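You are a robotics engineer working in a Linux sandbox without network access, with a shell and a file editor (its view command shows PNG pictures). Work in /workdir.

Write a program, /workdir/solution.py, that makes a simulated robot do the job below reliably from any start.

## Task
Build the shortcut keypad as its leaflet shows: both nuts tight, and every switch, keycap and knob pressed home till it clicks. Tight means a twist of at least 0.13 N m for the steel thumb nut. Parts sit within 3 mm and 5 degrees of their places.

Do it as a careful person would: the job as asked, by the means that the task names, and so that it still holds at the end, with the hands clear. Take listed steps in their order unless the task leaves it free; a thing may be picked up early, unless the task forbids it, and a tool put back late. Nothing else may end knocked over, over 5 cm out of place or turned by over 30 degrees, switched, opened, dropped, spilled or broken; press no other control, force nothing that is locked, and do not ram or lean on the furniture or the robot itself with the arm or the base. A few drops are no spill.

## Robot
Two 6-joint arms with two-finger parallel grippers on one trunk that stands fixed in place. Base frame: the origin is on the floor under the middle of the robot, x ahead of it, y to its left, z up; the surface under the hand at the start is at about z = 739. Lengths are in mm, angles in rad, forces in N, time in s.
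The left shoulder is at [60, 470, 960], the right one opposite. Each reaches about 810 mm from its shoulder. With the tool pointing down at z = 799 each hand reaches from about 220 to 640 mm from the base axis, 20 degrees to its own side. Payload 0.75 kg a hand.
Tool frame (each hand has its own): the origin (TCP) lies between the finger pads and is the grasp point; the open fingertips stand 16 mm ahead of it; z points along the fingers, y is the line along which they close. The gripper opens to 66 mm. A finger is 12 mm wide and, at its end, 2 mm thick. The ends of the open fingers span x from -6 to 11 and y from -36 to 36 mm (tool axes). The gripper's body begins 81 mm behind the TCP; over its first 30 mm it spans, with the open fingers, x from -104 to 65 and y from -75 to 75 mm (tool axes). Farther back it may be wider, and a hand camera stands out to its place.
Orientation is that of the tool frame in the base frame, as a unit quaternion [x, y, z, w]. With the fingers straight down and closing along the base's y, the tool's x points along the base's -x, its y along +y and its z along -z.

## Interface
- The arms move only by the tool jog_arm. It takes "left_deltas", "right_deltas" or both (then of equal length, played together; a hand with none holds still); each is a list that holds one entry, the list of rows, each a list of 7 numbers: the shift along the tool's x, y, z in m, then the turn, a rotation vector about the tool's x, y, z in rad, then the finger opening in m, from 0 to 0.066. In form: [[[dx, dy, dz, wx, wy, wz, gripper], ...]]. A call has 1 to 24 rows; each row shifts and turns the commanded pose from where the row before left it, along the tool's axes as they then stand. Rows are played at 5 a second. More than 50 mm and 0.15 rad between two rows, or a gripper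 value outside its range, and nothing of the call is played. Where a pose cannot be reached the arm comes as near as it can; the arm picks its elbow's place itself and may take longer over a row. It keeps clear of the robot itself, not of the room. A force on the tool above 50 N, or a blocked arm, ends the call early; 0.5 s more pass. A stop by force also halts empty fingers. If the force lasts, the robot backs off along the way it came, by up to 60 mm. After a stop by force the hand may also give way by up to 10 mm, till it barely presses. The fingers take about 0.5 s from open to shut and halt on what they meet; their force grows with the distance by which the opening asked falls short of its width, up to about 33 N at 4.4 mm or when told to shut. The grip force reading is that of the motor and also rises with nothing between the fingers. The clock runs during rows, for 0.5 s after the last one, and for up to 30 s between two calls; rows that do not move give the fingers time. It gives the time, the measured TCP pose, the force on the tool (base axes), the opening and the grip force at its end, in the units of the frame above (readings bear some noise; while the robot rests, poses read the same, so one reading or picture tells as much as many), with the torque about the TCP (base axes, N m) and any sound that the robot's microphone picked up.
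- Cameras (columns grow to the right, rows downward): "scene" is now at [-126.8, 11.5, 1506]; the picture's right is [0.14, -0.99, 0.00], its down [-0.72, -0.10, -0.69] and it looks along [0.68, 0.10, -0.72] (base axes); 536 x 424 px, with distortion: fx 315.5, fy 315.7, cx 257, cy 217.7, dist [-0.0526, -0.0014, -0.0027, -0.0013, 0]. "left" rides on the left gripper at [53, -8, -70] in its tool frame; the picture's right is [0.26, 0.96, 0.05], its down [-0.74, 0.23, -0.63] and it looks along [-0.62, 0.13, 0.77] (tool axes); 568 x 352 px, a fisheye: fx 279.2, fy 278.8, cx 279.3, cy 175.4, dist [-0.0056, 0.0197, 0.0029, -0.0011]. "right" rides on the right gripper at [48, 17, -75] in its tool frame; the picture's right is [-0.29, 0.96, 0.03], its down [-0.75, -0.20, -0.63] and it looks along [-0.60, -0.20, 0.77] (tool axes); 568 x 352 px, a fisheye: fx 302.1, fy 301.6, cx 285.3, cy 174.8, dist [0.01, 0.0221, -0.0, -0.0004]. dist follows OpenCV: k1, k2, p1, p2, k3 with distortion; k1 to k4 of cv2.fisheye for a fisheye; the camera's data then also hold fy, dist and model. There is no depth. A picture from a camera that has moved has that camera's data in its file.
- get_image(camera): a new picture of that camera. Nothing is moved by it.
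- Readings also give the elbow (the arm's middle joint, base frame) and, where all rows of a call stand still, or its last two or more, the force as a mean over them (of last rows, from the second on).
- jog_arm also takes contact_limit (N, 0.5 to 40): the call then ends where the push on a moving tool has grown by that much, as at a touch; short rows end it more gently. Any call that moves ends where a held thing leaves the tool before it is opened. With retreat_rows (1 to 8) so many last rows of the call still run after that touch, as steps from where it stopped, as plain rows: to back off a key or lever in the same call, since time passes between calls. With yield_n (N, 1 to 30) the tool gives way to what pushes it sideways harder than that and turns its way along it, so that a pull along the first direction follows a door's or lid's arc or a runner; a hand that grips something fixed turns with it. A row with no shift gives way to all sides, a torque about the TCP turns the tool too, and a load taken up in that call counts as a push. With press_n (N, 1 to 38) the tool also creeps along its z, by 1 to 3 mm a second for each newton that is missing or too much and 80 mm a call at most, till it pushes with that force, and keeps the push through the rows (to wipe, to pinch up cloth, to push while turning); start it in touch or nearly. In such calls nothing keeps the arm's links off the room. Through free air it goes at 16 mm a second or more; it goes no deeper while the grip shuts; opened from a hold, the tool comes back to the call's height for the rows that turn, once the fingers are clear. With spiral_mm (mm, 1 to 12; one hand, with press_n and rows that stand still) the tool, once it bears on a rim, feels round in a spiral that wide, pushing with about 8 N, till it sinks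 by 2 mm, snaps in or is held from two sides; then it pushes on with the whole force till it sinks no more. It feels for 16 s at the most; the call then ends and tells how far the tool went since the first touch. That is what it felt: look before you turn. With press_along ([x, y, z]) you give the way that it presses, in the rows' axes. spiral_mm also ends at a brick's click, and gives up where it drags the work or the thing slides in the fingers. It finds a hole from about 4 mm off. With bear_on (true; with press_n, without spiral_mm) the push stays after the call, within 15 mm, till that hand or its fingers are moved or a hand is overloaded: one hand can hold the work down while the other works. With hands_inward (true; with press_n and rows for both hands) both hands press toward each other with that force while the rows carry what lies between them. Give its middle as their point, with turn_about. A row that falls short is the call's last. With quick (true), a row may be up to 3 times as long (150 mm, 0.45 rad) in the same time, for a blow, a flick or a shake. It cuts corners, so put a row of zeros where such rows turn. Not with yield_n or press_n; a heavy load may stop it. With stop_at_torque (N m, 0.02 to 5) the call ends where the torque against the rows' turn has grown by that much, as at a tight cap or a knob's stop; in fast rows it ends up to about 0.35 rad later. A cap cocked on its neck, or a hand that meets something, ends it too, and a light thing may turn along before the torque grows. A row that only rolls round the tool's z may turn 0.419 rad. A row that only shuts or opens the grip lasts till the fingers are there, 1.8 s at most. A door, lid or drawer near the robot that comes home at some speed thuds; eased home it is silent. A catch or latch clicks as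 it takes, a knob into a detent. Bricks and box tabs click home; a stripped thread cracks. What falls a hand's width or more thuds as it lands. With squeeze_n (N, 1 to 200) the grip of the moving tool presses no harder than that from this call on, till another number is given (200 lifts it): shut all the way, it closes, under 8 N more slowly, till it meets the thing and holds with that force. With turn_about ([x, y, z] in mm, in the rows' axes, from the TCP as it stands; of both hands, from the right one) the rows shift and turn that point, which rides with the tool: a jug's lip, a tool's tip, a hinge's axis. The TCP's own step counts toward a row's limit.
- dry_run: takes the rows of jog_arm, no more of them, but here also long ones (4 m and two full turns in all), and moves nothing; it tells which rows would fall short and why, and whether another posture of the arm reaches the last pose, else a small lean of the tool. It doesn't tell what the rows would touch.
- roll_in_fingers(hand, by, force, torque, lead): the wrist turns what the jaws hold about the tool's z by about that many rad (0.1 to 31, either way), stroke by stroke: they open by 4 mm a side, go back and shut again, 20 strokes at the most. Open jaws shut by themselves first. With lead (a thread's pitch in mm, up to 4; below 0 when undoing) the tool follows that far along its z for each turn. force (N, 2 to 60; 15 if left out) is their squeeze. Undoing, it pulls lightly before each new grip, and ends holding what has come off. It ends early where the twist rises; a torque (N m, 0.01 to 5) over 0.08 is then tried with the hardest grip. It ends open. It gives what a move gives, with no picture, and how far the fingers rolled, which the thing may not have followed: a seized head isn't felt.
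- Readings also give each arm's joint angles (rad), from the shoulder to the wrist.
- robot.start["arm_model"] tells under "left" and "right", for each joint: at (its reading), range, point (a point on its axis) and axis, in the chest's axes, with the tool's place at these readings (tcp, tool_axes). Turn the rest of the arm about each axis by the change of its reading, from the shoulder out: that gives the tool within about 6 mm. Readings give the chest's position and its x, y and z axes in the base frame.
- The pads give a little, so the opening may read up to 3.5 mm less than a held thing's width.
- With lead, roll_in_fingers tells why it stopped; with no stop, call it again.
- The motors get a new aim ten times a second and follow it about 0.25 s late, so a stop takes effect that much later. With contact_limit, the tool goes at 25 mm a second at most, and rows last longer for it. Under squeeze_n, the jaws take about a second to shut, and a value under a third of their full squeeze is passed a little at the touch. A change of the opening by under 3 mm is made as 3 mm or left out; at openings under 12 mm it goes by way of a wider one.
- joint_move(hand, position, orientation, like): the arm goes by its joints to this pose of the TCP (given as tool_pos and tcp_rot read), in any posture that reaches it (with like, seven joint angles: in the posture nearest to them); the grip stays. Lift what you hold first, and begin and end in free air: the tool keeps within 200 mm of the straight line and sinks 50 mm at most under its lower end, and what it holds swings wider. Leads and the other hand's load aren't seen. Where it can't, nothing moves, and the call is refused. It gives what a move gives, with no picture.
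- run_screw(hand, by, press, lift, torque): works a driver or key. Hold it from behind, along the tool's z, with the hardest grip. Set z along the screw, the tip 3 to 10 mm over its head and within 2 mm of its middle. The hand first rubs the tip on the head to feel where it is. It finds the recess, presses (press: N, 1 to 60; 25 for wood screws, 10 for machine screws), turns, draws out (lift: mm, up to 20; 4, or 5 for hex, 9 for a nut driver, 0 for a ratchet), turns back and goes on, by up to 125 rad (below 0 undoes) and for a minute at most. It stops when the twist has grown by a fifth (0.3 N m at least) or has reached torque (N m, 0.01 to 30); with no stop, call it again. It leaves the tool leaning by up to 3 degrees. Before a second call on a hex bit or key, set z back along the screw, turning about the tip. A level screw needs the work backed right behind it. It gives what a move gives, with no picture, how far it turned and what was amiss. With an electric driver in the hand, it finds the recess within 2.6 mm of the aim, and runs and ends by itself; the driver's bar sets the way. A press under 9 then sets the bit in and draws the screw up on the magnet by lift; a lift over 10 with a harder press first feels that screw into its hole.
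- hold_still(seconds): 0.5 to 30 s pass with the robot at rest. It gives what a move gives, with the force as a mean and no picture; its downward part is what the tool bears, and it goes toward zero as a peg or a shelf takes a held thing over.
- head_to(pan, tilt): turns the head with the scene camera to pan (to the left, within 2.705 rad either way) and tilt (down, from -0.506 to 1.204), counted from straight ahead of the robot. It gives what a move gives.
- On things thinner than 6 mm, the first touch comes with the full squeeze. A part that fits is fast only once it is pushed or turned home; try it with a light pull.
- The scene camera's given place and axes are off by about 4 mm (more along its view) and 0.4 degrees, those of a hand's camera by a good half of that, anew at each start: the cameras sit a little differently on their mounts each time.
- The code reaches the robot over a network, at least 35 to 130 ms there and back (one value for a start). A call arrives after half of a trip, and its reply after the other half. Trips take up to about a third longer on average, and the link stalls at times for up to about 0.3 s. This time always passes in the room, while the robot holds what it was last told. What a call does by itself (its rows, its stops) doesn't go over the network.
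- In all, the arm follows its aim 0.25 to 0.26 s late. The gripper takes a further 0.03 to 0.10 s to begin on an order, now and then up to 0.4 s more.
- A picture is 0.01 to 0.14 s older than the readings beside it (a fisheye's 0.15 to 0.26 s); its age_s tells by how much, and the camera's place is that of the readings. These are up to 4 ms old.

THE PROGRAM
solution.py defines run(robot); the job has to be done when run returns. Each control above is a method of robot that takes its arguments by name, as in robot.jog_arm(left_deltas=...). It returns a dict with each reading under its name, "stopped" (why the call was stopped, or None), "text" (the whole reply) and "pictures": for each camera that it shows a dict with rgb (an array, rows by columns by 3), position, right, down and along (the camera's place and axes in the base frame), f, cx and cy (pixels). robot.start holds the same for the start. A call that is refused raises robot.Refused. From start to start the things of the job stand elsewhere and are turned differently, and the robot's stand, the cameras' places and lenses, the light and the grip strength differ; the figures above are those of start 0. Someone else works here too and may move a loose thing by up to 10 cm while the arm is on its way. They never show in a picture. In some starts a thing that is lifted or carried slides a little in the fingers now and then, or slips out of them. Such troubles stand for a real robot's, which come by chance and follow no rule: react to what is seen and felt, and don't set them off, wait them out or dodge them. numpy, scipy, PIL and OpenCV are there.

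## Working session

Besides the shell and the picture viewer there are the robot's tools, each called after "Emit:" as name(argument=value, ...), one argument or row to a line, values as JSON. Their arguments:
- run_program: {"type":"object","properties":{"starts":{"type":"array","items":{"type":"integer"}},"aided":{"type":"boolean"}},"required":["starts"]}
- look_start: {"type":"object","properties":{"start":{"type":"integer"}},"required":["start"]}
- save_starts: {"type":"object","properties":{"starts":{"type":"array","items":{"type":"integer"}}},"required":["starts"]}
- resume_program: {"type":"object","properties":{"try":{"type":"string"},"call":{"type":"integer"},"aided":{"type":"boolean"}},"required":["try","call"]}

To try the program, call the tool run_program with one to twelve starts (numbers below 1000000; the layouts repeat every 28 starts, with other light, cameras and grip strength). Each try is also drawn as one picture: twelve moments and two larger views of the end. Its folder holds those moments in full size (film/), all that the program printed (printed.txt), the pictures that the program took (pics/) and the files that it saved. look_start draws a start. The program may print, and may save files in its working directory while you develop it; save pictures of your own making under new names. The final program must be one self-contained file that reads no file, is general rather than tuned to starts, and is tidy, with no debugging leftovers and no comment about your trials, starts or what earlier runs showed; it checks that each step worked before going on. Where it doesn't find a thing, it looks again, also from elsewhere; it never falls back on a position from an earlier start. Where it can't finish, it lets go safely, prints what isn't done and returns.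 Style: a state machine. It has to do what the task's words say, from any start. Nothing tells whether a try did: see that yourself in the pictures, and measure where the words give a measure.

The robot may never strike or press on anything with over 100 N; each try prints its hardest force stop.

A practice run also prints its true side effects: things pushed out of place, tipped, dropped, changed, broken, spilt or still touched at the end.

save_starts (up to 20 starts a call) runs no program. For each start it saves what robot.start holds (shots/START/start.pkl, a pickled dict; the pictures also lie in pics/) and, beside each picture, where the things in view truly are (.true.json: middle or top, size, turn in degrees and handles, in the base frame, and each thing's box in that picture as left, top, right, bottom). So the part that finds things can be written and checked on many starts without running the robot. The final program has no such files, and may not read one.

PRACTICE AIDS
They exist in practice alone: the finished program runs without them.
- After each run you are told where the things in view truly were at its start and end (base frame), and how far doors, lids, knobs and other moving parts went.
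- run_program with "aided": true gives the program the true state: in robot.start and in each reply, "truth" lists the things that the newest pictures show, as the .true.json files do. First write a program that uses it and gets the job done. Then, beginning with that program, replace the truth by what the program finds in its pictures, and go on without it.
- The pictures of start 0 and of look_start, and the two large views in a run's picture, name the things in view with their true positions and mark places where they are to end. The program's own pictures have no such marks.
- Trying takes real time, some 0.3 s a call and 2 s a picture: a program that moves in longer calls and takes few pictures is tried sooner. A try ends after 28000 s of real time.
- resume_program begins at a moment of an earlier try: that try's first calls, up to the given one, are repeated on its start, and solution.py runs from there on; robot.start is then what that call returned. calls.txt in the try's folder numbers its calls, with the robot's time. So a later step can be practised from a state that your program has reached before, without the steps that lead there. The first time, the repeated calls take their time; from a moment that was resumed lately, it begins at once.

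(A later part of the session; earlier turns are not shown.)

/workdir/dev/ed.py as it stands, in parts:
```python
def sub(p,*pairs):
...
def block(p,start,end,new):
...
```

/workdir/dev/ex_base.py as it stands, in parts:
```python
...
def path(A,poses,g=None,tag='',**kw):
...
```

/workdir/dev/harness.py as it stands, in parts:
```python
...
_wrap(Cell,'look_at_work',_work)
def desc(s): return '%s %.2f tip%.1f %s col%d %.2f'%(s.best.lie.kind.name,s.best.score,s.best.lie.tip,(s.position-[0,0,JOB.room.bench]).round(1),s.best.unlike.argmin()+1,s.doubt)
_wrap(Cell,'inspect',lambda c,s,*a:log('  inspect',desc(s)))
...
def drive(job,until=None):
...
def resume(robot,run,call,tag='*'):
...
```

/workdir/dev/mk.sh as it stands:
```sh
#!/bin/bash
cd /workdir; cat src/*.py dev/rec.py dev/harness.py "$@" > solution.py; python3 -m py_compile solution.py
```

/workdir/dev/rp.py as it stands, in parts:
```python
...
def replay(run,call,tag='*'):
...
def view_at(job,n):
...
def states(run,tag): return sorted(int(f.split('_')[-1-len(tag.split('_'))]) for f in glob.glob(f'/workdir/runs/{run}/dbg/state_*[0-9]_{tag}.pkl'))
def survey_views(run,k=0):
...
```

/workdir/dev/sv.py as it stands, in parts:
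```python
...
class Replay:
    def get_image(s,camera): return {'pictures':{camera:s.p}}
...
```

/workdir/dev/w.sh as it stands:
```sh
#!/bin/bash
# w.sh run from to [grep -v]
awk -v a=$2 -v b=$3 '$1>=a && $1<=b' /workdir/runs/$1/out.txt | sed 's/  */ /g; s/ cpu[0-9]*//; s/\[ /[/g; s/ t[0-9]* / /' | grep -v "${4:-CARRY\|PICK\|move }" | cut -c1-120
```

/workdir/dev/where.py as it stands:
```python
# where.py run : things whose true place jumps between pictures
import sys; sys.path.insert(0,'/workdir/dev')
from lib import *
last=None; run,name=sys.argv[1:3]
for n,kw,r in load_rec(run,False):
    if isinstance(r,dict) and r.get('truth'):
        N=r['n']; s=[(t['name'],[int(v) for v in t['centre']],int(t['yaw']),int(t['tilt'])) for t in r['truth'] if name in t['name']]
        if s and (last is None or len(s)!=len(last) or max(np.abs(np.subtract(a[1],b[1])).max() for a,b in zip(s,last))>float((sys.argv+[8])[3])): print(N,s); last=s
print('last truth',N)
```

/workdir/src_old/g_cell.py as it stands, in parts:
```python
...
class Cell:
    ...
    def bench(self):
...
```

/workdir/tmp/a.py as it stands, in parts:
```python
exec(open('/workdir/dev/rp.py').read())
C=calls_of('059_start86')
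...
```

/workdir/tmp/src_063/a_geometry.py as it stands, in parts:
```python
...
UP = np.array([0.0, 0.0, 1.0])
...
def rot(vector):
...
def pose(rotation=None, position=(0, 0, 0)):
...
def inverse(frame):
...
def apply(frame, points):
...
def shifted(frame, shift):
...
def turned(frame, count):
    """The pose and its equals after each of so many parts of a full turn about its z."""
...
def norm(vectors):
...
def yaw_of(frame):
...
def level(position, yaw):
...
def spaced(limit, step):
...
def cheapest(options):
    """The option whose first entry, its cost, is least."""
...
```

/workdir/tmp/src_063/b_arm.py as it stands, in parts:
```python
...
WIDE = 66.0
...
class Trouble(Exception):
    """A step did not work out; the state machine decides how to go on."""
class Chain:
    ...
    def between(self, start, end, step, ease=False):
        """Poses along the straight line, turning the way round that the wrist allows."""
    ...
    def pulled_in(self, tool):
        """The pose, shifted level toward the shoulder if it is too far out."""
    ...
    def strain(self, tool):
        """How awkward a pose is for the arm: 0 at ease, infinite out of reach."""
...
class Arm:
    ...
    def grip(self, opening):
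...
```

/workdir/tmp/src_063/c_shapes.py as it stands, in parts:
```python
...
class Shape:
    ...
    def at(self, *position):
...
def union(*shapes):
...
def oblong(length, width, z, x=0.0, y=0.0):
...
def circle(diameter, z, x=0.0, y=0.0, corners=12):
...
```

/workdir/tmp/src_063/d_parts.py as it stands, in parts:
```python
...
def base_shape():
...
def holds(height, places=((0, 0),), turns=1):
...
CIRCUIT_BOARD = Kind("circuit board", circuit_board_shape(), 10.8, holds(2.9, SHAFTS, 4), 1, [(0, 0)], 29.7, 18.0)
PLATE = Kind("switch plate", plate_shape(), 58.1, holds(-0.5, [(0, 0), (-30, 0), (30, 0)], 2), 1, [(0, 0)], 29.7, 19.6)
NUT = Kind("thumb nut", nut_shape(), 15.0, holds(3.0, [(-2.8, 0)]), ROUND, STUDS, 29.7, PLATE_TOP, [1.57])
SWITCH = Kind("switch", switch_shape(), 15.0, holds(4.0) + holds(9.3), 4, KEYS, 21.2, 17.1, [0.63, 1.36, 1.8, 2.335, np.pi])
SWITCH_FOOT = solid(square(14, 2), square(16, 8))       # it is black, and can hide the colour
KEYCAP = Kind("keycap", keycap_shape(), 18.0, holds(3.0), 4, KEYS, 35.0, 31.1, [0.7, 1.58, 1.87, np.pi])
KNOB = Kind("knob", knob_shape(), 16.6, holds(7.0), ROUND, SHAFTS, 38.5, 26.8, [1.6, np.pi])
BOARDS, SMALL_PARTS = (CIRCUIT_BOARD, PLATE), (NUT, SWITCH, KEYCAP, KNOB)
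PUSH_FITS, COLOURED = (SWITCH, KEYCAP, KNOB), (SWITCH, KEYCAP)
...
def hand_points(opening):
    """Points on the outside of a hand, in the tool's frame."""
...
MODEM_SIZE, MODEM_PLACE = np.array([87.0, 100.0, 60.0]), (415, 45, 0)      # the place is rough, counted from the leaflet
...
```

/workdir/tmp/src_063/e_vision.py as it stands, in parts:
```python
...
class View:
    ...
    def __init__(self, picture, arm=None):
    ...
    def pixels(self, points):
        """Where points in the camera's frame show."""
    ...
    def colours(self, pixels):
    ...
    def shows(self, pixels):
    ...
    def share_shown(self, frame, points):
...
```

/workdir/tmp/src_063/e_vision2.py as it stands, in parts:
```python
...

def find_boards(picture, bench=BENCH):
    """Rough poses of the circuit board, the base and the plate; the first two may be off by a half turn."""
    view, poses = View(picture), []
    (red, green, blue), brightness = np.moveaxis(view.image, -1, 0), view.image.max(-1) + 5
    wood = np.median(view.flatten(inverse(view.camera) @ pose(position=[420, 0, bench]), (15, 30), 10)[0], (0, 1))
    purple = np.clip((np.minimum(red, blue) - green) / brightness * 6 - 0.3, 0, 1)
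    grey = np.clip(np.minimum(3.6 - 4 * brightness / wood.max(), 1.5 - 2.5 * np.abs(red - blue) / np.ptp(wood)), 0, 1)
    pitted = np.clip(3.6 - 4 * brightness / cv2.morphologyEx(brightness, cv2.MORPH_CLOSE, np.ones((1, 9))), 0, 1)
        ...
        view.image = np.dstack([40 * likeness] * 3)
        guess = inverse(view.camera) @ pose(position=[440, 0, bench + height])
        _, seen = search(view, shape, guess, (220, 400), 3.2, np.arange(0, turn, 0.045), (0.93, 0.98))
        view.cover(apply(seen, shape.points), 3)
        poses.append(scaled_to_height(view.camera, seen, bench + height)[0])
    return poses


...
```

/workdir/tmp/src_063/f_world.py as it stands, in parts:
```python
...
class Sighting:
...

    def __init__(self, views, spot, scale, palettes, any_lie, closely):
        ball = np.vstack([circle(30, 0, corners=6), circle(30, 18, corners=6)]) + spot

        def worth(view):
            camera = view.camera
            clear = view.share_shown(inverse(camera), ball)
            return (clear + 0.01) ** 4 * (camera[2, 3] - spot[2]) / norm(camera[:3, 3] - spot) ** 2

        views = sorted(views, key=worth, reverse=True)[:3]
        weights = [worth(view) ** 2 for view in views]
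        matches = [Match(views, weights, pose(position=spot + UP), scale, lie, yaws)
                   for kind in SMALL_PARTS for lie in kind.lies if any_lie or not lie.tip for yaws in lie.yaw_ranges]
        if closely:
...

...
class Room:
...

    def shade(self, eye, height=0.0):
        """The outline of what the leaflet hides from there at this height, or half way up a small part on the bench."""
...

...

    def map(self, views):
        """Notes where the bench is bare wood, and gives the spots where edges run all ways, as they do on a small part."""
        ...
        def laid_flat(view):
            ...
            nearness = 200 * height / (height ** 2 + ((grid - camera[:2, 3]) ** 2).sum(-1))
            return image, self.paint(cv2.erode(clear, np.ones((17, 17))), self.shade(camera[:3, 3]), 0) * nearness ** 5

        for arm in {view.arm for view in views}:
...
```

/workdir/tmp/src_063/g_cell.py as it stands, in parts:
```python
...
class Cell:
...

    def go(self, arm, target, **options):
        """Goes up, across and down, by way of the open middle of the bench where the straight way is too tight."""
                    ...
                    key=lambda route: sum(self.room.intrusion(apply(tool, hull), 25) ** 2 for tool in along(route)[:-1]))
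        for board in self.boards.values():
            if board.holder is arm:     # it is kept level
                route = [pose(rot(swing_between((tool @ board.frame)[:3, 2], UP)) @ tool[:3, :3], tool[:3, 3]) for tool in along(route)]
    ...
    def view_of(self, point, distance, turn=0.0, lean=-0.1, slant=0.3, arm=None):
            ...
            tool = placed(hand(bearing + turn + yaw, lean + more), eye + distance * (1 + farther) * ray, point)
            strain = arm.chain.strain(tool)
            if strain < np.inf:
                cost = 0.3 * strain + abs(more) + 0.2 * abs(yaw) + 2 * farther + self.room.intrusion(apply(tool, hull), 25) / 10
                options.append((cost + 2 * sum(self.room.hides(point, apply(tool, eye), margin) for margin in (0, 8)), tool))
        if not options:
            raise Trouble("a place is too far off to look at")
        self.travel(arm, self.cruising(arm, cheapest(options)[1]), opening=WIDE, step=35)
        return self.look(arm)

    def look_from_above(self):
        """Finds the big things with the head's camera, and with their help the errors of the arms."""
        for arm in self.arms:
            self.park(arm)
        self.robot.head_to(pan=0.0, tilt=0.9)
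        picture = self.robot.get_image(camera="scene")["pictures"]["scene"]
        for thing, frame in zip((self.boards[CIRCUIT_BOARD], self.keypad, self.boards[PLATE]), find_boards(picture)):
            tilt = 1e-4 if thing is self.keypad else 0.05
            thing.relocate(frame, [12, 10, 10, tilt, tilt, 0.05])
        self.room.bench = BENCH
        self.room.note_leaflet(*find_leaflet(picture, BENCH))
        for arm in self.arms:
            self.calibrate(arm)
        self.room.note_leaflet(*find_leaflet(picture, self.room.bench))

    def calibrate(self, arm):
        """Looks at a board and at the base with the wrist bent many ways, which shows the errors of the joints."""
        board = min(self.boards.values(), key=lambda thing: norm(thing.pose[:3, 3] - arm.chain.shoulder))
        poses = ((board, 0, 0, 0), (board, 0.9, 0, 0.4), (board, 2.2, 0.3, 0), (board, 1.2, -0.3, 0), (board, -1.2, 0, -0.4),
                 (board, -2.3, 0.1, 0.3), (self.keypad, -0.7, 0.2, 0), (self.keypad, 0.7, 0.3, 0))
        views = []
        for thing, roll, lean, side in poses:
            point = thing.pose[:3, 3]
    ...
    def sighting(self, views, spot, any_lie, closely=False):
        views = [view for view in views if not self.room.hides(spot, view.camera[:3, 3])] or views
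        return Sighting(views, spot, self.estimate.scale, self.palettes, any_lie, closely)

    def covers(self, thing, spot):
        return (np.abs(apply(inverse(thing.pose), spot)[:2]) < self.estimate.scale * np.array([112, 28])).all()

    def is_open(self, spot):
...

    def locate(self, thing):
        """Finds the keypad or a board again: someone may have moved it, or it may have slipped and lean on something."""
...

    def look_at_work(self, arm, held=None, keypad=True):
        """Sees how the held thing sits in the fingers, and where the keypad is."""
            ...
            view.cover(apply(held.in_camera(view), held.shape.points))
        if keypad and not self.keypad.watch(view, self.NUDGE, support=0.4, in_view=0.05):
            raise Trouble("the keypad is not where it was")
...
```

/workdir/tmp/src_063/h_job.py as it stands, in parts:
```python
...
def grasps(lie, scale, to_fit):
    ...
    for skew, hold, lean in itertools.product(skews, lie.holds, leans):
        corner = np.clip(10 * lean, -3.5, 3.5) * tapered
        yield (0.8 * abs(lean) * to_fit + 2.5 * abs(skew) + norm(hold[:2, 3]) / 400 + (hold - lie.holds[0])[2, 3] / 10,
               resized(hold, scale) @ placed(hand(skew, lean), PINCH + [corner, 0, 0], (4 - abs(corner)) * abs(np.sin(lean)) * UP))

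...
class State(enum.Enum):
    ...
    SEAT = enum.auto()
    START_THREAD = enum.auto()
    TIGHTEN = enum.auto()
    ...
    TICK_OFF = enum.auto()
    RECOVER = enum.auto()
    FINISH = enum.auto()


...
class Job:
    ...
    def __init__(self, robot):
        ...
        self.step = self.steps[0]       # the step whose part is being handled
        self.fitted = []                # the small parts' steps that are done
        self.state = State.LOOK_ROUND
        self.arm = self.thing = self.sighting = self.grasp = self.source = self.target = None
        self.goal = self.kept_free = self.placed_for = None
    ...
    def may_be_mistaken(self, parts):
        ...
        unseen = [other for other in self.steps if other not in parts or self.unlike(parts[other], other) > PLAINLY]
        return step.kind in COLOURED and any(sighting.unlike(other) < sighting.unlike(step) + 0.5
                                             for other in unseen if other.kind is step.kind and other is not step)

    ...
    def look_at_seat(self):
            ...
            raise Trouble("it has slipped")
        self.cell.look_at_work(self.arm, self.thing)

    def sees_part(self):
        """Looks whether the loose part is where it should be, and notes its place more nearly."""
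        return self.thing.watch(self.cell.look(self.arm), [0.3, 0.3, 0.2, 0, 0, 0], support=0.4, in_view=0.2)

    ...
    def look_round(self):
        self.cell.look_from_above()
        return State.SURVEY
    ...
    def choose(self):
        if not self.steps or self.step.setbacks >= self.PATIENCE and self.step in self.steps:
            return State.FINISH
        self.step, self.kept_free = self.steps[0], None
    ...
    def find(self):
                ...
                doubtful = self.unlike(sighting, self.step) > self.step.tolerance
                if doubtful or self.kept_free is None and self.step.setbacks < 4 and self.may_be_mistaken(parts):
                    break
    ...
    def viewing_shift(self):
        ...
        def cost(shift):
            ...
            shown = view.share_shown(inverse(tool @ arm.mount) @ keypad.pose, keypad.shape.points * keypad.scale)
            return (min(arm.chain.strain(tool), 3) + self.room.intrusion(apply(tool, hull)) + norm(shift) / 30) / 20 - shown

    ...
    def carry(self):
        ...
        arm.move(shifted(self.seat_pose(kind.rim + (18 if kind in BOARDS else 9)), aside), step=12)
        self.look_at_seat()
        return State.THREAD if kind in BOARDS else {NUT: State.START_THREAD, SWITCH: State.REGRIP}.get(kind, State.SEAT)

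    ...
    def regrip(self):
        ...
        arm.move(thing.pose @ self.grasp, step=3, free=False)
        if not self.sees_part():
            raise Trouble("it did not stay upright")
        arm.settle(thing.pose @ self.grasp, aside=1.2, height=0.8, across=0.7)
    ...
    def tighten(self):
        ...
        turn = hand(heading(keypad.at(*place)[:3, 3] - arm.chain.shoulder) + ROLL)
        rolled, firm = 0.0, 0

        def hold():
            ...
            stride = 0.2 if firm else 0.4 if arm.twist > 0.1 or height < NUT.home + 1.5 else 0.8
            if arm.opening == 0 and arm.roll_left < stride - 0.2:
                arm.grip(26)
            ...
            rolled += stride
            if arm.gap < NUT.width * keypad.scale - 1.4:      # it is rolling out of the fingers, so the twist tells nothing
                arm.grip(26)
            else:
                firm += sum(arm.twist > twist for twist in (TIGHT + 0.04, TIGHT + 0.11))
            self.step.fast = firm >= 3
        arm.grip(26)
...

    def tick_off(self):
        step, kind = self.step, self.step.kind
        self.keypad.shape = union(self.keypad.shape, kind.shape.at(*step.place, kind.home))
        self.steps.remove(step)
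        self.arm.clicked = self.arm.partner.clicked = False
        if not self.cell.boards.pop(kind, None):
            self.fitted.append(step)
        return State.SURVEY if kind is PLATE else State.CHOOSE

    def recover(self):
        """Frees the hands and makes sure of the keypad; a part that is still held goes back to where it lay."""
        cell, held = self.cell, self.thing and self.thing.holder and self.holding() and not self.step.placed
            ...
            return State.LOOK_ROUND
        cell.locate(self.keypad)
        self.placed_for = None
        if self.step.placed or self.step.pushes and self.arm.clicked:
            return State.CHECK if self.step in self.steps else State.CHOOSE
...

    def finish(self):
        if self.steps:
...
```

```bash
cd /workdir && cat > tmp/t.py <<'EOF'
exec(open('/workdir/dev/rp.py').read())
P=builtins.print
np.set_printoptions(precision=2,suppress=True,linewidth=150)
for run in sorted(os.path.basename(r) for r in glob.glob('/workdir/runs/063_*')):
  for n in states(run,'CARRY')[:3]:
    j=replay(run,n,'CARRY')
    if j.step.kind not in BOARDS: continue
    self=j
    arm, keypad, hull, view = self.arm, self.keypad, hand_points(WIDE), self.cell.look_at_work(self.arm, self.thing, False)
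    S=[];C=[]
    for across in spaced(60,20):
        shift=keypad.pose[:3, 1] * across
        tool = arm.chain.pulled_in(shifted(self.seat_pose(self.step.kind.rim + 20), shift))
        S.append(view.share_shown(inverse(tool @ arm.mount) @ keypad.pose, keypad.shape.points * keypad.scale))
        C.append((min(arm.chain.strain(tool), 3) + self.room.intrusion(apply(tool, hull))) / 20)
    P(run[-3:],j.step.kind.name[:4],np.array(S),np.array(C))
EOF
python3 tmp/t.py
```

```text
100 circ [0.23 0.21 0.19 0.   0.15 0.16 0.16] [0.   0.   0.   0.   0.   0.   0.01]
100 swit [0.17 0.14 0.1  0.   0.11 0.18 0.24] [0. 0. 0. 0. 0. 0. 0.]
114 circ [0.76 0.47 0.51 0.3  0.   0.06 0.05] [0.   0.   0.   0.01 0.02 0.15 0.15]
114 swit [0.2  0.12 0.12 0.   0.21 0.22 0.34] [0.   0.   0.   0.   0.   0.01 0.03]
152 circ [0.23 0.2  0.19 0.   0.18 0.2  0.2 ] [0.   0.   0.   0.   0.01 0.02 0.15]
152 swit [0.34 0.34 0.   0.   0.16 0.14 0.27] [0. 0. 0. 0. 0. 0. 0.]
t73 circ [0.2  0.16 0.13 0.09 0.   0.23 0.25] [0.   0.   0.   0.   0.02 0.15 0.15]
t73 swit [0.16 0.13 0.11 0.   0.12 0.17 0.21] [0.15 0.15 0.15 0.   0.01 0.01 0.02]
t74 circ [0.18 0.14 0.13 0.06 0.08 0.21 0.23] [0.   0.   0.   0.   0.01 0.03 0.15]
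t74 swit [0.39 0.4  0.   0.   0.15 0.12 0.23] [0.   0.   0.   0.   0.01 0.03 0.15]
t75 circ [0.61 0.31 0.39 0.37 0.   0.05 0.05] [0.   0.   0.   0.01 0.02 0.15 0.15]
t75 swit [0.22 0.19 0.14 0.   0.15 0.22 0.32] [0.   0.   0.   0.   0.01 0.01 0.02]
t76 circ [0.42 0.47 0.48 0.25 0.02 0.04 0.04] [0.   0.   0.01 0.02 0.15 0.15 0.15]
t76 swit [0.22 0.14 0.12 0.   0.18 0.18 0.18] [0.   0.   0.   0.01 0.02 0.15 0.15]
t77 circ [0.72 0.51 0.5  0.29 0.01 0.05 0.04] [0.   0.   0.   0.01 0.02 0.15 0.15]
t77 swit [0.16 0.13 0.08 0.   0.15 0.18 0.21] [0.   0.   0.   0.01 0.01 0.03 0.15]
t78 circ [0.13 0.1  0.08 0.05 0.01 0.16 0.18] [0.   0.   0.   0.   0.   0.01 0.02]
t78 swit [0.3  0.33 0.06 0.   0.15 0.11 0.26] [0.   0.   0.   0.   0.   0.01 0.02]
t79 circ [0.17 0.19 0.   0.18 0.13 0.12 0.14] [0.   0.   0.   0.   0.01 0.03 0.15]
t79 swit [0.18 0.12 0.11 0.   0.17 0.21 0.3 ] [0.   0.   0.   0.   0.01 0.01 0.03]
t80 circ [0.11 0.09 0.   0.05 0.02 0.05 0.06] [0. 0. 0. 0. 0. 0. 0.]
t81 circ [0.28 0.17 0.15 0.1  0.11 0.22 0.24] [0.   0.   0.   0.01 0.02 0.15 0.15]
t81 swit [0.17 0.12 0.09 0.   0.11 0.2  0.18] [0.   0.   0.   0.01 0.03 0.15 0.15]
```

```bash
cd /workdir && bash dev/w.sh 063_start152 1525 1600 'move\|CARRY\|press [0-9]\|FIND\|PICK\| at \|fit' | head; grep -n "\[5[89][0-9]\.[0-9]* *2[56]" runs/063_start152/out.txt | cut -c1-100; grep -c "col2" runs/063_start152/out.txt; python3 dev/where.py 063_start152 "orange key s" 3 | head -3; cat > tmp/t.py <<'EOF'
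exec(open('/workdir/dev/rp.py').read())
P=builtins.print
np.set_printoptions(precision=2,suppress=True,linewidth=150)
run='063_start152'
for n in [n for n in states(run,'FIND') if 1500<n<1600]:
    j=replay(run,n,'FIND'); L=j.loose_parts(); P(n,j.step,j.step.setbacks)
    for s,v in L.items():
        if s.kind is SWITCH: P('  ',s,s.setbacks,v.position.round(),'%.2f'%j.unlike(v,s),'%.2f'%v.matches[SWITCH].score,v.matches[SWITCH].unlike)
EOF
python3 tmp/t.py
```

```text
1528 sits [0.1 -0.1 18.5 0.9 0.3 0.1] | green key 395 105 z17 yaw-90 tilt0
1528 PUSH_HOME switch 1
1536 >> heard: snap
1544 inspect thumb nut 0.62 tip1.6 [592.8 254.9 9.2] col1 0.46
1552 inspect thumb nut -0.06 tip1.6 [206.3 -172. 6.4] col1 2.66
1560 inspect switch 0.82 tip0.6 [304.3 59.9 0.5] col4 0.27
1568 inspect thumb nut -0.12 tip0.0 [180.7 -358.9 4. ] col1 2.73
1578 gap 13.2
1585 REGRIP switch 2
1595 gap 13.2
133:723 t1286   inspect switch 0.51 tip0.0 [589.7 262.1   4.4] col2 0.83
261:1544 t3108   inspect thumb nut 0.62 tip1.6 [592.8 254.9   9.2] col1 0.46
13
13 [('orange key switch', [588, 263, 739], 14, 0)]
last truth 2215
```

```bash
cd /workdir && ls runs/063_start152/dbg | grep "state_15[3-6]"; python3 dev/zm.py 063_start152 590,262,739 70 6 717-723 1539-1544 2>&1 | tail -1;  python3 dev/zm.py 063_start152 590,262,739 70 6 $(seq 717 723) $(seq 1539 1544); sed -i "s/states(run,'FIND') if 1500<n<1600/states(run,'PLAN') if 1560<n<1600/; s/n,'FIND'/n,'PLAN'/" tmp/t.py; python3 tmp/t.py
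```

```text
state_1538_CHOOSE.pkl
state_155_CHECK.pkl
state_1568_PLAN.pkl
1568 switch 2 4.5
   switch 2 4.5 [304.  60. 732.] 0.72 0.82 [2.53 0.57 1.68 0.27 2.12 1.33 2.49]
   switch 3 0 [555. 353. 732.] 0.98 0.49 [1.87 2.09 0.98 2.81 2.95 1.9  1.71]
   switch 5 0 [474. 264. 739.] -0.09 0.93 [ 1.65  1.71  2.04  1.78 -0.09  1.41  1.99]
   switch 6 0 [617. 305. 733.] 0.50 0.69 [1.86 1.31 1.24 1.81 1.9  0.5  1.22]
   switch 7 0 [397. 316. 733.] -0.19 0.95 [ 1.11  1.66  0.97  2.24  1.76  0.92 -0.19]
```

View /workdir/tmp/m.png

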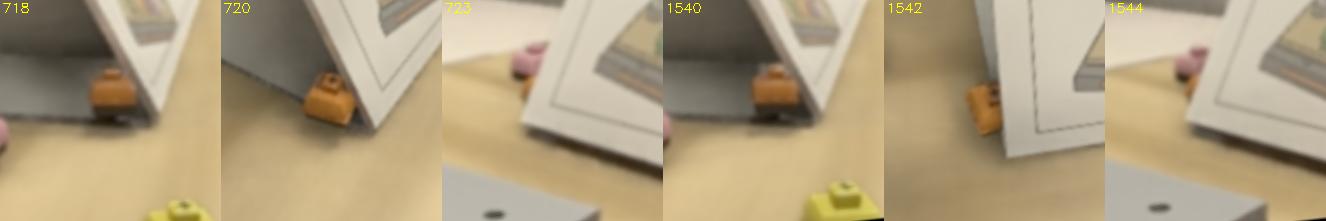

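```bash
cd /workdir && cat > tmp/e.py <<'EOF'
exec(open('dev/ed.py').read())
# tighten
sub('h_job','''            if arm.gap < NUT.width * keypad.scale - 1.4:      # it is rolling out of the fingers, so the twist tells nothing
                arm.grip(26)
            else:
                firm += sum(arm.twist > twist for twist in (TIGHT + 0.04, TIGHT + 0.11))
''','''            sound = arm.gap > NUT.width * keypad.scale - 1.4      # else it is rolling out of the fingers
            firm += sound * sum(arm.twist > twist for twist in (TIGHT + 0.04, TIGHT + 0.11))
''',
'if arm.opening == 0 and arm.roll_left < stride - 0.2:','if arm.opening == 0 and (arm.roll_left < stride - 0.2 or not sound):',
'rolled, firm = 0.0, 0\n','rolled, firm, sound = 0.0, 0, True\n')
# colours
sub('h_job','''        return step.kind in COLOURED and any(sighting.unlike(other) < sighting.unlike(step) + 0.5
''','''        return step.kind in COLOURED and any(sighting.unlike(other) < sighting.unlike(step) + max(0.5 - 0.15 * step.setbacks, -0.1)
''','self.kept_free is None and self.step.setbacks < 4 and self.may_be_mistaken(parts)','self.kept_free is None and self.may_be_mistaken(parts)')
# nut grasp
sub('d_parts','holds(3.0, [(-2.8, 0)])','holds(3.0)')
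sub('h_job','''        corner = np.clip(10 * lean, -3.5, 3.5) * tapered
''','''        corner = np.clip(10 * lean, -3.5, 3.5) * tapered
        ahead = (-2.8 if to_fit else 4 * np.sin(lean)) * (lie.stands and lie.kind is NUT)      # it is turned about the tool's z
''','''PINCH + [corner, 0, 0], (4 - abs(corner)) * abs(np.sin(lean)) * UP))''','''PINCH + [corner, 0, 0], [ahead, 0, (4 - abs(corner)) * abs(np.sin(lean))]))''')
# regrip
sub('h_job','''    def sees_part(self):''','''    def sees_part(self, support=0.4):''','[0.3, 0.3, 0.2, 0, 0, 0], support=0.4, in_view=0.2)','[0.3, 0.3, 0.2, 0, 0, 0], support=support, in_view=0.2)',
'''        if not self.sees_part():
            raise Trouble("it did not stay upright")''','''        if not self.sees_part(0.3):
            raise Trouble("it did not stay upright")''')
# shades
block('f_world','    def shade(self, eye, height=0.0):','    def map(self, views):','''    def shades(self, eye, height=0.0):
        """The outlines of what the leaflet and the modem hide from there at this height, or half way up a small part on the bench."""
        rise, height = 0.9 * (eye[2] - self.bench), max(height, self.bench + 9)
        sheet = apply(self.leaflet, oblong(self.leaflet_width, rise, 0, y=rise / 2))
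        box = apply(self.modem, np.vstack([oblong(*MODEM_SIZE[:2], z) for z in (9, MODEM_SIZE[2])]))
        return [cv2.convexHull((eye + rays * (height - eye[2]) / rays[:, 2:])[:, :2].astype(np.float32)) for rays in (sheet - eye, box - eye)]

    def hides(self, spot, eye):
        """How far a small part there is hidden: 0 if not at all, 1 if in part, 2 if mostly."""
        depth = max(cv2.pointPolygonTest(shade, spot[:2].tolist(), True) for shade in self.shades(eye, spot[2]))
        return (depth > -8) + (depth > 0)

''')
sub('f_world','''            return image, self.paint(cv2.erode(clear, np.ones((17, 17))), self.shade(camera[:3, 3]), 0) * nearness ** 5
''','''            clear = cv2.erode(clear, np.ones((17, 17)))
            for shade in self.shades(camera[:3, 3]):
                self.paint(clear, shade, 0)
            return image, clear * nearness ** 5
''')
sub('g_cell','2 * sum(self.room.hides(point, apply(tool, eye), margin) for margin in (0, 8))','2 * self.room.hides(point, apply(tool, eye))',
'''        views = [view for view in views if not self.room.hides(spot, view.camera[:3, 3])] or views
        return Sighting(views, spot, self.estimate.scale, self.palettes, any_lie, closely)
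''','''        ball = np.vstack([circle(30, 0, corners=6), circle(30, 18, corners=6)]) + spot

        def worth(view):
            camera = view.camera
            clear = view.share_shown(inverse(camera), ball) * (1, 0.8, 0.1)[self.room.hides(spot, camera[:3, 3])]
            return (clear + 0.01) ** 4 * (camera[2, 3] - spot[2]) / norm(camera[:3, 3] - spot) ** 2

        views = sorted(views, key=worth, reverse=True)[:3]
        views = [view for view in views if worth(view) > 0.01 * worth(views[0])]
        return Sighting(views, [worth(view) ** 2 for view in views], spot, self.estimate.scale, self.palettes, any_lie, closely)
''')
block('f_world','    def __init__(self, views, spot, scale, palettes, any_lie, closely):','        matches = [Match(views, weights, pose(position=spot + UP)','''    def __init__(self, views, weights, spot, scale, palettes, any_lie, closely):
''')
EOF
cat dev/ed.py; python3 tmp/e.py; sed -n '/^def follow/,$p' src/e_vision.py; sed -n '/^def placed/,/^def /p;/^def pose(/,/^def /p' src/a_geometry.py
```

```text
def sub(p,*pairs):
    import glob
    p=glob.glob('/workdir/src/'+p+'*')[0] if '/' not in p else p
    s=open(p).read()
    for a,b in zip(pairs[::2],pairs[1::2]):
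        assert a in s,(p,a); s=s.replace(a,b)
    open(p,'w').write(s)
def block(p,start,end,new):
    import glob
    p=glob.glob('/workdir/src/'+p+'*')[0]
    s=open(p).read(); a=s.index(start); b=s.index(end,a+1); open(p,'w').write(s[:a]+new+s[b:])
def follow(views, shape, frame, scale, radius, yaws, doubt, noise=1.3, sizes=(1.0,)):
    """Finds a shape in the first picture and refines its pose in the others. Gives the pose and each picture's fit."""
    covariance, fits = np.diag(np.square(doubt)), []
    for view in views:
        expected = resized(inverse(view.camera) @ frame, 1 / scale)
        cell = max(0.6, norm(expected[:3, 3]) / view.lens["f"], norm(shape.points).max() / 120)
        start = search(view, shape, expected, radius, cell, yaws, sizes)[1]
        fit = Fit(view, shape, start, expected if fits else start, covariance, (3, 2, 2))
        if fit.support > 0.3 or not fits:
            frame, covariance = view.camera @ resized(fit.pose, scale), fit.covariance + np.diag([noise ** 2] * 3 + [0] * 3)
        radius, yaws, sizes = 4 * noise, [0], [1]
        fits.append(fit)
    return frame, fits


def triangulated(frame, views, fits, point, scale):
    """The pose, shifted to where the lines of sight to a point of the shape cross. Its apparent size counts for little."""
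    firmness, pull = 1e-9 * np.eye(3), 1e-9 * apply(frame, point * scale)
    for view, fit in zip(views, fits):
        camera = view.camera
        sight = camera[:3, :3] @ apply(fit.pose, point) * scale
        weight = (fit.support ** 2 / norm(sight) * 100) ** 2 * (np.eye(3) - 0.99 * np.outer(unit(sight), unit(sight)))
        firmness, pull = firmness + weight, pull + weight @ (camera[:3, 3] + sight)
    return placed(frame[:3, :3], point * scale, np.linalg.solve(firmness, pull))


def pose(rotation=None, position=(0, 0, 0)):
    result = np.eye(4)
    if rotation is not None:
        result[:3, :3] = rotation
    result[:3, 3] = position
    return result


def small_pose(six):
def placed(rotation, own_point, point):
    """The pose with this rotation that puts a point of its own on the given one."""
    return pose(rotation, point - rotation @ np.asarray(own_point, float))


def swing_between(first, second):
```

```bash
cd /workdir && cat > tmp/e.py <<'EOF'
exec(open('dev/ed.py').read())
sub('f_world','for z in (9, MODEM_SIZE[2])]))','for z in (height - self.bench, min(MODEM_SIZE[2], rise))]))',
'''        return [cv2.convexHull((eye + rays * (height - eye[2]) / rays[:, 2:])[:, :2].astype(np.float32)) for rays in (sheet - eye, box - eye)]
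''','''        return [cv2.convexHull(np.float32(eye + rays * (height - eye[2]) / rays[:, 2:])[:, :2]) for rays in (sheet - eye, box - eye)]
''')
sub('g_cell','''            strain = arm.chain.strain(tool)
            if strain < np.inf:
                cost = 0.3 * strain + abs(more) + 0.2 * abs(yaw) + 2 * farther + self.room.intrusion(apply(tool, hull), 25) / 10
''','''            strain = arm.chain.strain(tool)
            if strain < np.inf:
                cost = 0.3 * strain + abs(more) + 0.2 * abs(yaw) + 2 * farther + self.room.intrusion(apply(tool, hull), 25) / 10
                tool = self.cruising(arm, tool)
''','self.travel(arm, self.cruising(arm, cheapest(options)[1]), opening=WIDE, step=35)','self.travel(arm, cheapest(options)[1], opening=WIDE, step=35)')
block('g_cell','    def go(self, arm, target, **options):','        for board in self.boards.values():\n            if board.holder is arm:','''    def hull(self, arm):
        """Points on the outside of a hand and of the board that it holds, in the tool's frame."""
        return np.vstack([hand_points(WIDE)] + [self.outline(board.frame, 0) for board in self.boards.values() if board.holder is arm])

    def go(self, arm, target, **options):
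        """Goes up, across and down, by way of the open middle of the bench where the straight way is too tight."""
        start, end, hull = self.cruising(arm, arm.tool), self.cruising(arm, target), self.hull(arm)
        routes = [[end]]
        for lane in ((320, 440), (375, 385)):
            out, back = (arm.chain.pulled_in(shifted(tool, [np.clip(tool[0, 3], *lane) - tool[0, 3], 0, 0])) for tool in (start, end))
            routes += [[out, end], [back, end], [out, back, end]]

        def along(route):
            return [tool for leg in zip([start] + route, route) for tool in arm.chain.between(*leg, 25)]

        route = min(routes, key=lambda route: sum(1 + self.room.intrusion(apply(tool, hull), 25) ** 2 for tool in along(route)[:-1]))
''')
sub('h_job','''        arm, keypad, hull, view = self.arm, self.keypad, hand_points(WIDE), self.cell.look_at_work(self.arm, self.thing, False)
''','''        arm, keypad = self.arm, self.keypad
        view, hull = self.cell.look_at_work(arm, self.thing, False), self.cell.hull(arm)
''','''norm(shift) / 30) / 20 - shown''','''norm(shift) / 40) / 20 - np.sqrt(shown)''')
sub('g_cell','support=0.4, in_view=0.05)','support=0.4, in_view=0.03)')
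EOF
python3 tmp/e.py; cat > tmp/t.py <<'EOF'
exec(open('/workdir/dev/rp.py').read())
P=builtins.print
np.set_printoptions(precision=2,suppress=True,linewidth=150)
def share(j,view):
    pts=np.array([[x,y,PLATE.home] for x in spaced(104,4) for y in spaced(24,4)])
    px=view.pixels(apply(j.keypad.in_camera(view),pts))[None]
    c=view.colours(px)[0][view.shows(px)[0]>0]
    p=(np.minimum(c[:,0],c[:,2])-c[:,1])/(c.max(-1,initial=0)+5)
    return '%d:%.2f'%(len(c),(p>0.1).mean() if len(c) else -1)
for run in sorted(os.path.basename(r) for r in glob.glob('/workdir/runs/063_*')+glob.glob('/workdir/runs/059_*')):
  out=[]
  for tag in ('THREAD','START_THREAD'):
   for n in states(run,tag)[:2 if tag=='THREAD' else 1]:
    j=replay(run,n,tag)
    view=view_at(j,n); view.cover(apply(j.thing.in_camera(view),j.thing.shape.points))
    out.append(j.step.kind.name[:4]+' '+share(j,view))
  P(run,*out)
EOF
python3 tmp/t.py
```

```text
059_start124 circ 168:0.00 swit 115:0.93 thum 137:0.06
059_start70 circ 423:0.00 swit 29:1.00 thum 200:0.10
059_start71 circ 49:0.00 swit 176:0.91 thum 140:0.08
059_start72 circ 201:0.00 swit 295:0.98 thum 190:0.06
059_start86 circ 628:0.00 swit 170:1.00 thum 228:0.11
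059_start87 circ 30:0.00 swit 425:0.92 thum 236:0.11
059_start88 circ 123:0.00 swit 173:0.91 thum 233:0.10
059_start89 circ 71:0.00 swit 208:0.92 thum 206:0.07
059_start91 circ 611:0.00 swit 205:0.86 thum 201:0.06
059_start93 circ 122:0.00 swit 44:0.30 thum 597:0.05
063_start100 circ 61:0.00 swit 259:0.97 thum 144:0.06
063_start114 circ 607:0.00 swit 330:0.98
063_start152 circ 56:0.00 swit 198:0.93 thum 185:0.09
063_start73 circ 289:0.00 swit 140:0.99 thum 225:0.08
063_start74 circ 138:0.00 swit 213:0.92 thum 202:0.07
063_start75 circ 441:0.00 swit 318:0.97 thum 152:0.09
063_start76 circ 212:0.00 swit 30:1.00 thum 187:0.07
063_start77 circ 622:0.00 swit 7:1.00 thum 134:0.06
063_start78 circ 100:0.00 swit 177:0.89 thum 116:0.03
063_start79 circ 0:-1.00 swit 304:0.98 thum 233:0.08
063_start80
063_start81 circ 316:0.00 swit 128:0.88 thum 211:0.07
```

```bash
cd /workdir && cat > tmp/e.py <<'EOF'
exec(open('dev/ed.py').read())
block('g_cell','    def look_from_above(self):','    def calibrate(self, arm):','''    def look_from_above(self):
        """The head's picture, and the rough poses of the big things in it. The keypad is known by its top board."""
        for arm in self.arms:
            self.park(arm)
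        self.robot.head_to(pan=0.0, tilt=0.9)
        picture = self.robot.get_image(camera="scene")["pictures"]["scene"]
        circuit_board, base, plate = find_boards(picture)
        return picture, dict(zip([self.keypad] + [self.boards.get(kind, self.keypad) for kind in BOARDS], (base, circuit_board, plate)))

    def get_bearings(self):
        """Finds the big things, and with their help the errors of the arms."""
        picture, frames = self.look_from_above()
        for thing, frame in frames.items():
            tilt = 1e-4 if thing is self.keypad else 0.05
            thing.relocate(frame, [12, 10, 10, tilt, tilt, 0.05])
        self.room.bench = BENCH
        self.room.note_leaflet(*find_leaflet(picture, BENCH))
        for arm in self.arms:
            self.calibrate(arm)
        self.room.note_leaflet(*find_leaflet(picture, self.room.bench))

''')
sub('h_job','self.cell.look_from_above()','self.cell.get_bearings()')
sub('e_vision2','def find_boards(picture, bench=BENCH):','''def purpleness(colours):
    return np.clip((colours[..., ::2].min(-1) - colours[..., 1]) / (colours.max(-1) + 5) * 6 - 0.3, 0, 1)


def find_boards(picture):''','''    (red, green, blue), brightness = np.moveaxis(view.image, -1, 0), view.image.max(-1) + 5
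    wood = np.median(view.flatten(inverse(view.camera) @ pose(position=[420, 0, bench]), (15, 30), 10)[0], (0, 1))
    purple = np.clip((np.minimum(red, blue) - green) / brightness * 6 - 0.3, 0, 1)
''','''    (red, _, blue), brightness, purple = np.moveaxis(view.image, -1, 0), view.image.max(-1) + 5, purpleness(view.image)
    wood = np.median(view.flatten(inverse(view.camera) @ pose(position=[420, 0, BENCH]), (15, 30), 10)[0], (0, 1))
''','[440, 0, bench + height]','[440, 0, BENCH + height]','seen, bench + height)[0])','seen, BENCH + height)[0])')
block('g_cell','    def locate(self, thing):','    def look_at_work(','''    def finds(self, thing):
        """Looks for the keypad or a board again: someone may have moved it, or it may have slipped and lean on something."""
        last, doubt, tilts = thing.pose, np.array([35, 35, 0.3, 1e-4, 1e-4, 0.3]), [0]
        places, height = [last], last[2, 3]
        if thing is not self.keypad:
            doubt, tilts, height = doubt + [0, 0, 12, 0.12, 0.06, 0], spaced(0.25, 0.25), self.room.bench + 12
        for attempt, turn in enumerate((0.0, 0.8, -0.8, 0.4)):
            if attempt == 3:
                places = turned(self.look_from_above()[1][thing], 2)
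            guesses = [level([*place[:2, 3], height], yaw_of(place)) @ pose(rot([tilt, 0, 0])) for place in places for tilt in tilts]
            view = self.view_of(guesses[0][:3, 3], 260, turn)
            if attempt == 0 and thing.watch(view, self.NUDGE):
                return True
            if thing.seek(view, guesses, doubt):
                thing.watch(self.view_of(thing.pose[:3, 3], 220, turn + 0.7), self.NUDGE)
                return True
        thing.relocate(last, self.NUDGE + 1e-4)
        return False

    def locate(self, thing):
        if not self.finds(thing):
            raise Trouble("a big part is not to be found")

    def purple_share(self, view):
        """How much of the keypad's top has the circuit board's colour, or None if too little of it is in view."""
        image, clear = view.flatten(self.keypad.in_camera(view) @ pose(position=PLATE.home * UP), (26, 6), 4)
        return np.average(purpleness(image) > 0.3, weights=clear) if clear.sum() > 25 else None

''')
sub('g_cell','''    def covers(self, thing, spot):
        return (np.abs(apply(inverse(thing.pose), spot)[:2]) < self.estimate.scale * np.array([112, 28])).all()
''','''    def covers(self, thing, spots):
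        """Whether the keypad or a board lies under or over the spot, or over any of several."""
        return (np.abs(apply(inverse(thing.pose), spots)[..., :2]) < self.estimate.scale * np.array([112, 28])).all(-1).any()
''')
sub('h_job','''        self.fitted = []                # the small parts' steps that are done
''','''        self.fitted = []                # the small parts' steps that are done
        self.on_top = None              # until a nut holds the top board: its step, the board, and the keypad's shape without it
''','''    RECOVER = enum.auto()
''','''    RECOVER = enum.auto()
    RECHECK = enum.auto()
''','''        if not self.steps or self.step.setbacks >= self.PATIENCE and self.step in self.steps:
''','''        if not self.steps or any(step.setbacks >= self.PATIENCE for step in self.steps):
''','''        self.cell.look_at_work(self.arm, self.thing)

    def sees_part''','''        return self.cell.look_at_work(self.arm, self.thing)

    def sees_part''','''        self.look_at_seat()
        return State.THREAD if''','''        purple = cell.purple_share(self.look_at_seat())
        if self.on_top and purple is not None and self.step.setbacks < 5 and (purple < 0.1 if kind is PLATE else purple > 0.4):
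            raise Trouble("the board that goes under it is gone")
        return State.THREAD if''')
block('h_job','    def tick_off(self):','    def recover(self):','''    def tick_off(self):
        step, kind = self.step, self.step.kind
        self.on_top = (step, self.cell.boards.pop(kind), self.keypad.shape) if kind in BOARDS else None
        self.keypad.shape = union(self.keypad.shape, kind.shape.at(*step.place, kind.home))
        self.steps.remove(step)
        self.arm.clicked = self.arm.partner.clicked = False
        if kind in SMALL_PARTS:
            self.fitted.append(step)
        return State.SURVEY if kind is PLATE else State.CHOOSE

''')
sub('h_job','''        cell.locate(self.keypad)
        self.placed_for = None
        if self.step.placed or''','''        self.placed_for, board = None, cell.boards.get(self.step.kind)
        if self.on_top and not self.step.placed:
            return State.RECHECK
        if board and not self.step.placed:
            cell.locate(board)
        if not (board and cell.covers(self.keypad, apply(board.pose, board.shape.points))):
            cell.locate(self.keypad)
        if self.step.placed or''','''    def finish(self):''','''    def recheck(self):
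        """The top board may have been moved off the keypad, so its step is taken up again."""
        self.cell.finds(self.keypad)
        (self.step, self.thing, self.keypad.shape), self.on_top, self.sighting = self.on_top, None, None
        self.cell.boards[self.step.kind] = self.thing
        self.steps.insert(0, self.step)
        return State.CHECK

    def finish(self):''')
EOF
python3 tmp/e.py; grep -n "^def turned" -A4 src/*.py; grep -n "look_from_above" dev/*.py | head -3; echo "Job.on_top=None" >> dev/harness.py; ls runs/063_start114/dbg | grep "state_2[4-9][0-9]_"
cat > dev/ex22.py <<'EOF'
def until(j):
    return j.state is State.SURVEY or j.step.setbacks>4
def run(robot):
    j=resume(robot,'063_start114',270,'THREAD')
    s=Step(CIRCUIT_BOARD,0); s.placed=True
    j.on_top=(s,[o for o in j.cell.estimate.owners if isinstance(o,Thing)][1],base_shape())
    drive(j,until)
EOF
bash dev/mk.sh dev/ex22.py
```

```text
src/a_geometry.py:72:def turned(frame, count):
src/a_geometry.py-73-    """The pose and its equals after each of so many parts of a full turn about its z."""
src/a_geometry.py-74-    return [frame @ pose(rot_z(2 * np.pi * i / count)) for i in range(count)]
src/a_geometry.py-75-
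src/a_geometry.py-76-
state_247_CHECK.pkl
state_251_CHOOSE.pkl
state_254_PLAN.pkl
state_265_CARRY.pkl
state_270_THREAD.pkl
state_288_RECOVER.pkl
state_291_SET_DOWN.pkl
state_298_RECOVER.pkl
```

Emit:
resume_program(
  try="063_start114",
  call=270,
  aided=true,
)

```text
start 114: the program ran to its end; ended at 559 s after 36 calls; force stops 0; side effects: none; picture: runs/064_start114/film.png
truly, at the start (base frame, mm): keypad base middle [531.0, 34.0, 744.0], turned -92.0 degrees; keypad circuit board middle [365.0, 137.0, 749.0], turned -90.0 degrees; switch plate middle [425.0, -112.0, 743.0], turned -91.0 degrees; steel thumb nut middle [530.0, -259.0, 734.0], turned -25.0 degrees; steel thumb nut middle [414.0, -268.0, 734.0], turned -9.0 degrees; pink key switch middle [545.0, 203.0, 744.0], turned 163.0 degrees; orange key switch middle [640.0, 169.0, 738.0], turned 19.0 degrees; yellow key switch middle [663.0, 277.0, 738.0], turned 10.0 degrees; red key switch middle [448.0, 89.0, 738.0], turned 126.0 degrees; green key switch middle [376.0, 283.0, 738.0], turned 161.0 degrees; blue key switch middle [452.0, 321.0, 738.0], turned -96.0 degrees; white key switch middle [523.0, 298.0, 744.0], turned -60.0 degrees; pink keycap middle [347.0, -247.0, 734.0], turned -11.0 degrees; orange keycap middle [446.0, 143.0, 734.0], turned 147.0 degrees; yellow keycap middle [560.0, -235.0, 734.0], turned -66.0 degrees; red keycap middle [545.0, -194.0, 734.0], turned 89.0 degrees
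truly, at the end (base frame, mm): keypad base middle [512.0, 34.0, 744.0], turned -90.0 degrees; keypad circuit board middle [487.0, 32.0, 758.0], turned -87.0 degrees; switch plate middle [426.0, -113.0, 743.0], turned -91.0 degrees; steel thumb nut middle [414.0, -268.0, 734.0], turned -9.0 degrees; orange key switch middle [640.0, 169.0, 738.0], turned 19.0 degrees; green key switch middle [376.0, 283.0, 738.0], turned 161.0 degrees; pink keycap middle [347.0, -247.0, 734.0], turned -11.0 degrees; orange keycap middle [446.0, 143.0, 734.0], turned 147.0 degrees; yellow keycap middle [560.0, -235.0, 734.0], turned -66.0 degrees; red keycap middle [545.0, -194.0, 734.0], turned 89.0 degrees; green keycap middle [501.0, -196.0, 734.0], turned 84.0 degrees; blue keycap middle [498.0, -115.0, 734.0], turned 135.0 degrees; white keycap middle [337.0, -192.0, 734.0], turned -38.0 degrees; black knob middle [599.0, -137.0, 737.0], turned -4.0 degrees; black knob middle [432.0, 57.0, 737.0], turned 162.0 degrees; board rest middle [426.0, -107.0, 735.0], turned -97.0 degrees
```

```bash
cd /workdir; bash dev/w.sh 064_start114 270 900 'move\|CARRY\|PICK' | cut -c1-130 | head -70
```

```text
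270 THREAD switch plate
273 at [0.5 0.3 38.8 0.2 -1.4 0.1] [0.5 0.1 36.5] [0.5 0.4 41.2] | switch pl 513 33 z34 yaw-90 tilt1
275 at [2.5 2.1 39.2 0.3 -2.2 0.7] [2.5 0.9 35.5] [2.4 3.4 43. ] | switch pl 515 31 z33 yaw-90 tilt2
277 at [2. 2. 38.9 0.4 -1.9 0.3] [2.1 1.5 35.7] [2. 2.7 42.2] | switch pl 515 31 z33 yaw-90 tilt2
279 at [3. 2.2 38.7 -0.1 -2.2 0.6] [3.1 1.3 34.8] [2.9 3.3 42.5] | switch pl 515 31 z33 yaw-90 tilt2
281 at [2.3 2. 38.6 -0.2 -2. 0.3] [2.4 1.6 35.1] [2.2 2.6 42. ] | switch pl 515 31 z33 yaw-90 tilt2
283 at [2.7 2.4 39. -0.7 -2.3 0.7] [2.7 1.2 34.8] [2.5 3.7 42.8] | switch pl 516 31 z32 yaw-90 tilt2
284 !! switch plate: it does not go onto the studs
284 RECOVER switch plate
287 SET_DOWN switch plate
289 at [-17.5 -290.5 -748.4 -0.9 0.7 89.7] [150.2 -91. 22.4] [150.2 -93.5 20.5] | switch pl 424 -110 z19 yaw-91 tilt1
294 RECOVER switch plate
298 RECHECK switch plate
298 !! switch plate: OpenCV(4.12.0) /io/opencv/modules/imgproc/src/convhull.cpp:143: error: (-215:Assertion failed) tota
298 RECOVER switch plate
302 RECHECK switch plate
302 !! switch plate: OpenCV(4.12.0) /io/opencv/modules/imgproc/src/convhull.cpp:143: error: (-215:Assertion failed) tota
302 RECOVER switch plate
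306 RECHECK switch plate
306 !! switch plate: OpenCV(4.12.0) /io/opencv/modules/imgproc/src/convhull.cpp:143: error: (-215:Assertion failed) tota
306 END
```

```bash
cd /workdir && cat > tmp/e.py <<'EOF'
exec(open('dev/ed.py').read())
sub('f_world','np.float32(eye + rays * (height - eye[2]) / rays[:, 2:])[:, :2])','np.float32((eye + rays * (height - eye[2]) / rays[:, 2:])[:, :2]))')
EOF
python3 tmp/e.py; cat > tmp/t.py <<'EOF'
exec(open('/workdir/dev/rp.py').read())
P=builtins.print
np.set_printoptions(precision=2,suppress=True,linewidth=150)
run='063_start152'
def ins(end,pos,run=run):
    a=max(n for n in states(run,'CHOOSE') if n<end-5); j=replay(run,a,'CHOOSE'); C=ROBOT.C
    ns=[n for n in range(end-12,end+1) if C[n][0]=='get_image'][-3:]
    V=[view_at(j,n) for n in ns]; spot=np.r_[pos,j.room.bench+2]
    s=j.cell.sighting(V,spot,True,True)
    P(end,[j.room.hides(spot,v.camera[:3,3]) for v in V],s.best.lie.kind.name,'%.2f tip%.1f'%(s.best.score,s.best.lie.tip),s.position.round(1),s.best.unlike)
    return j
j=ins(723,[590,262]); ins(1544,[590,262]); ins(781,[630,-322]); ins(788,[629,-323]); ins(886,[629,-323])
P(j.room.modem.round(2))
for k in (4,5,6):
    j,V=survey_views(run,k); S=j.room.map(V)
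    for pos in ([631,-322],[588,263]):
        d=norm(S-pos); sp=np.r_[S[d.argmin()],j.room.bench]; s=j.cell.sighting(V,sp,True)
        P(k,pos,'spot %.1f'%d.min(),'busy %.2f'%j.room.under(j.room.busy,np.array(pos,float)),j.cell.is_open(sp),s.best.lie.kind.name,'%.2f'%s.best.score,s.position.round(),'%.2f'%s.doubt)
EOF
python3 tmp/t.py; bash dev/mk.sh dev/ex22.py
```

```text
723 [0, 0, 2] switch 0.45 tip0.0 [590.5 262.5 736.4] [2.6  0.98 1.6  1.7  2.73 1.63 2.55]
1544 [0, 1, 2] thumb nut 0.56 tip1.6 [592.6 254.9 740.9] [0.77 0.77]
781 [0, 0, 0] thumb nut 0.82 tip0.0 [ 628.8 -323.7  734.7] [0.27 0.27]
788 [0, 2, 2] thumb nut 0.80 tip0.0 [ 628.2 -323.4  735. ] [0.55 0.55]
886 [0, 2, 2] thumb nut 0.78 tip0.0 [ 628.4 -323.5  734.8] [0.63 0.63]
[[   0.06    1.     -0.    649.37]
 [  -1.      0.06    0.   -372.9 ]
 [   0.      0.      1.    735.29]
 [   0.      0.      0.      1.  ]]
4 [631, -322] spot 36.3 busy 0.08 True thumb nut 0.17 [ 599. -329.  739.] 1.71
4 [588, 263] spot 4.2 busy 0.47 True keycap 0.30 [586. 267. 733.] 1.66
5 [631, -322] spot 56.8 busy 0.07 True thumb nut 0.75 [ 687. -317.  734.] 0.38
5 [588, 263] spot 6.8 busy 0.24 True thumb nut 0.51 [588. 256. 734.] 0.64
6 [631, -322] spot 3.8 busy 0.62 True thumb nut 0.61 [ 628. -324.  735.] 0.74
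6 [588, 263] spot 5.5 busy 0.52 True switch 0.42 [588. 265. 737.] 1.08
```

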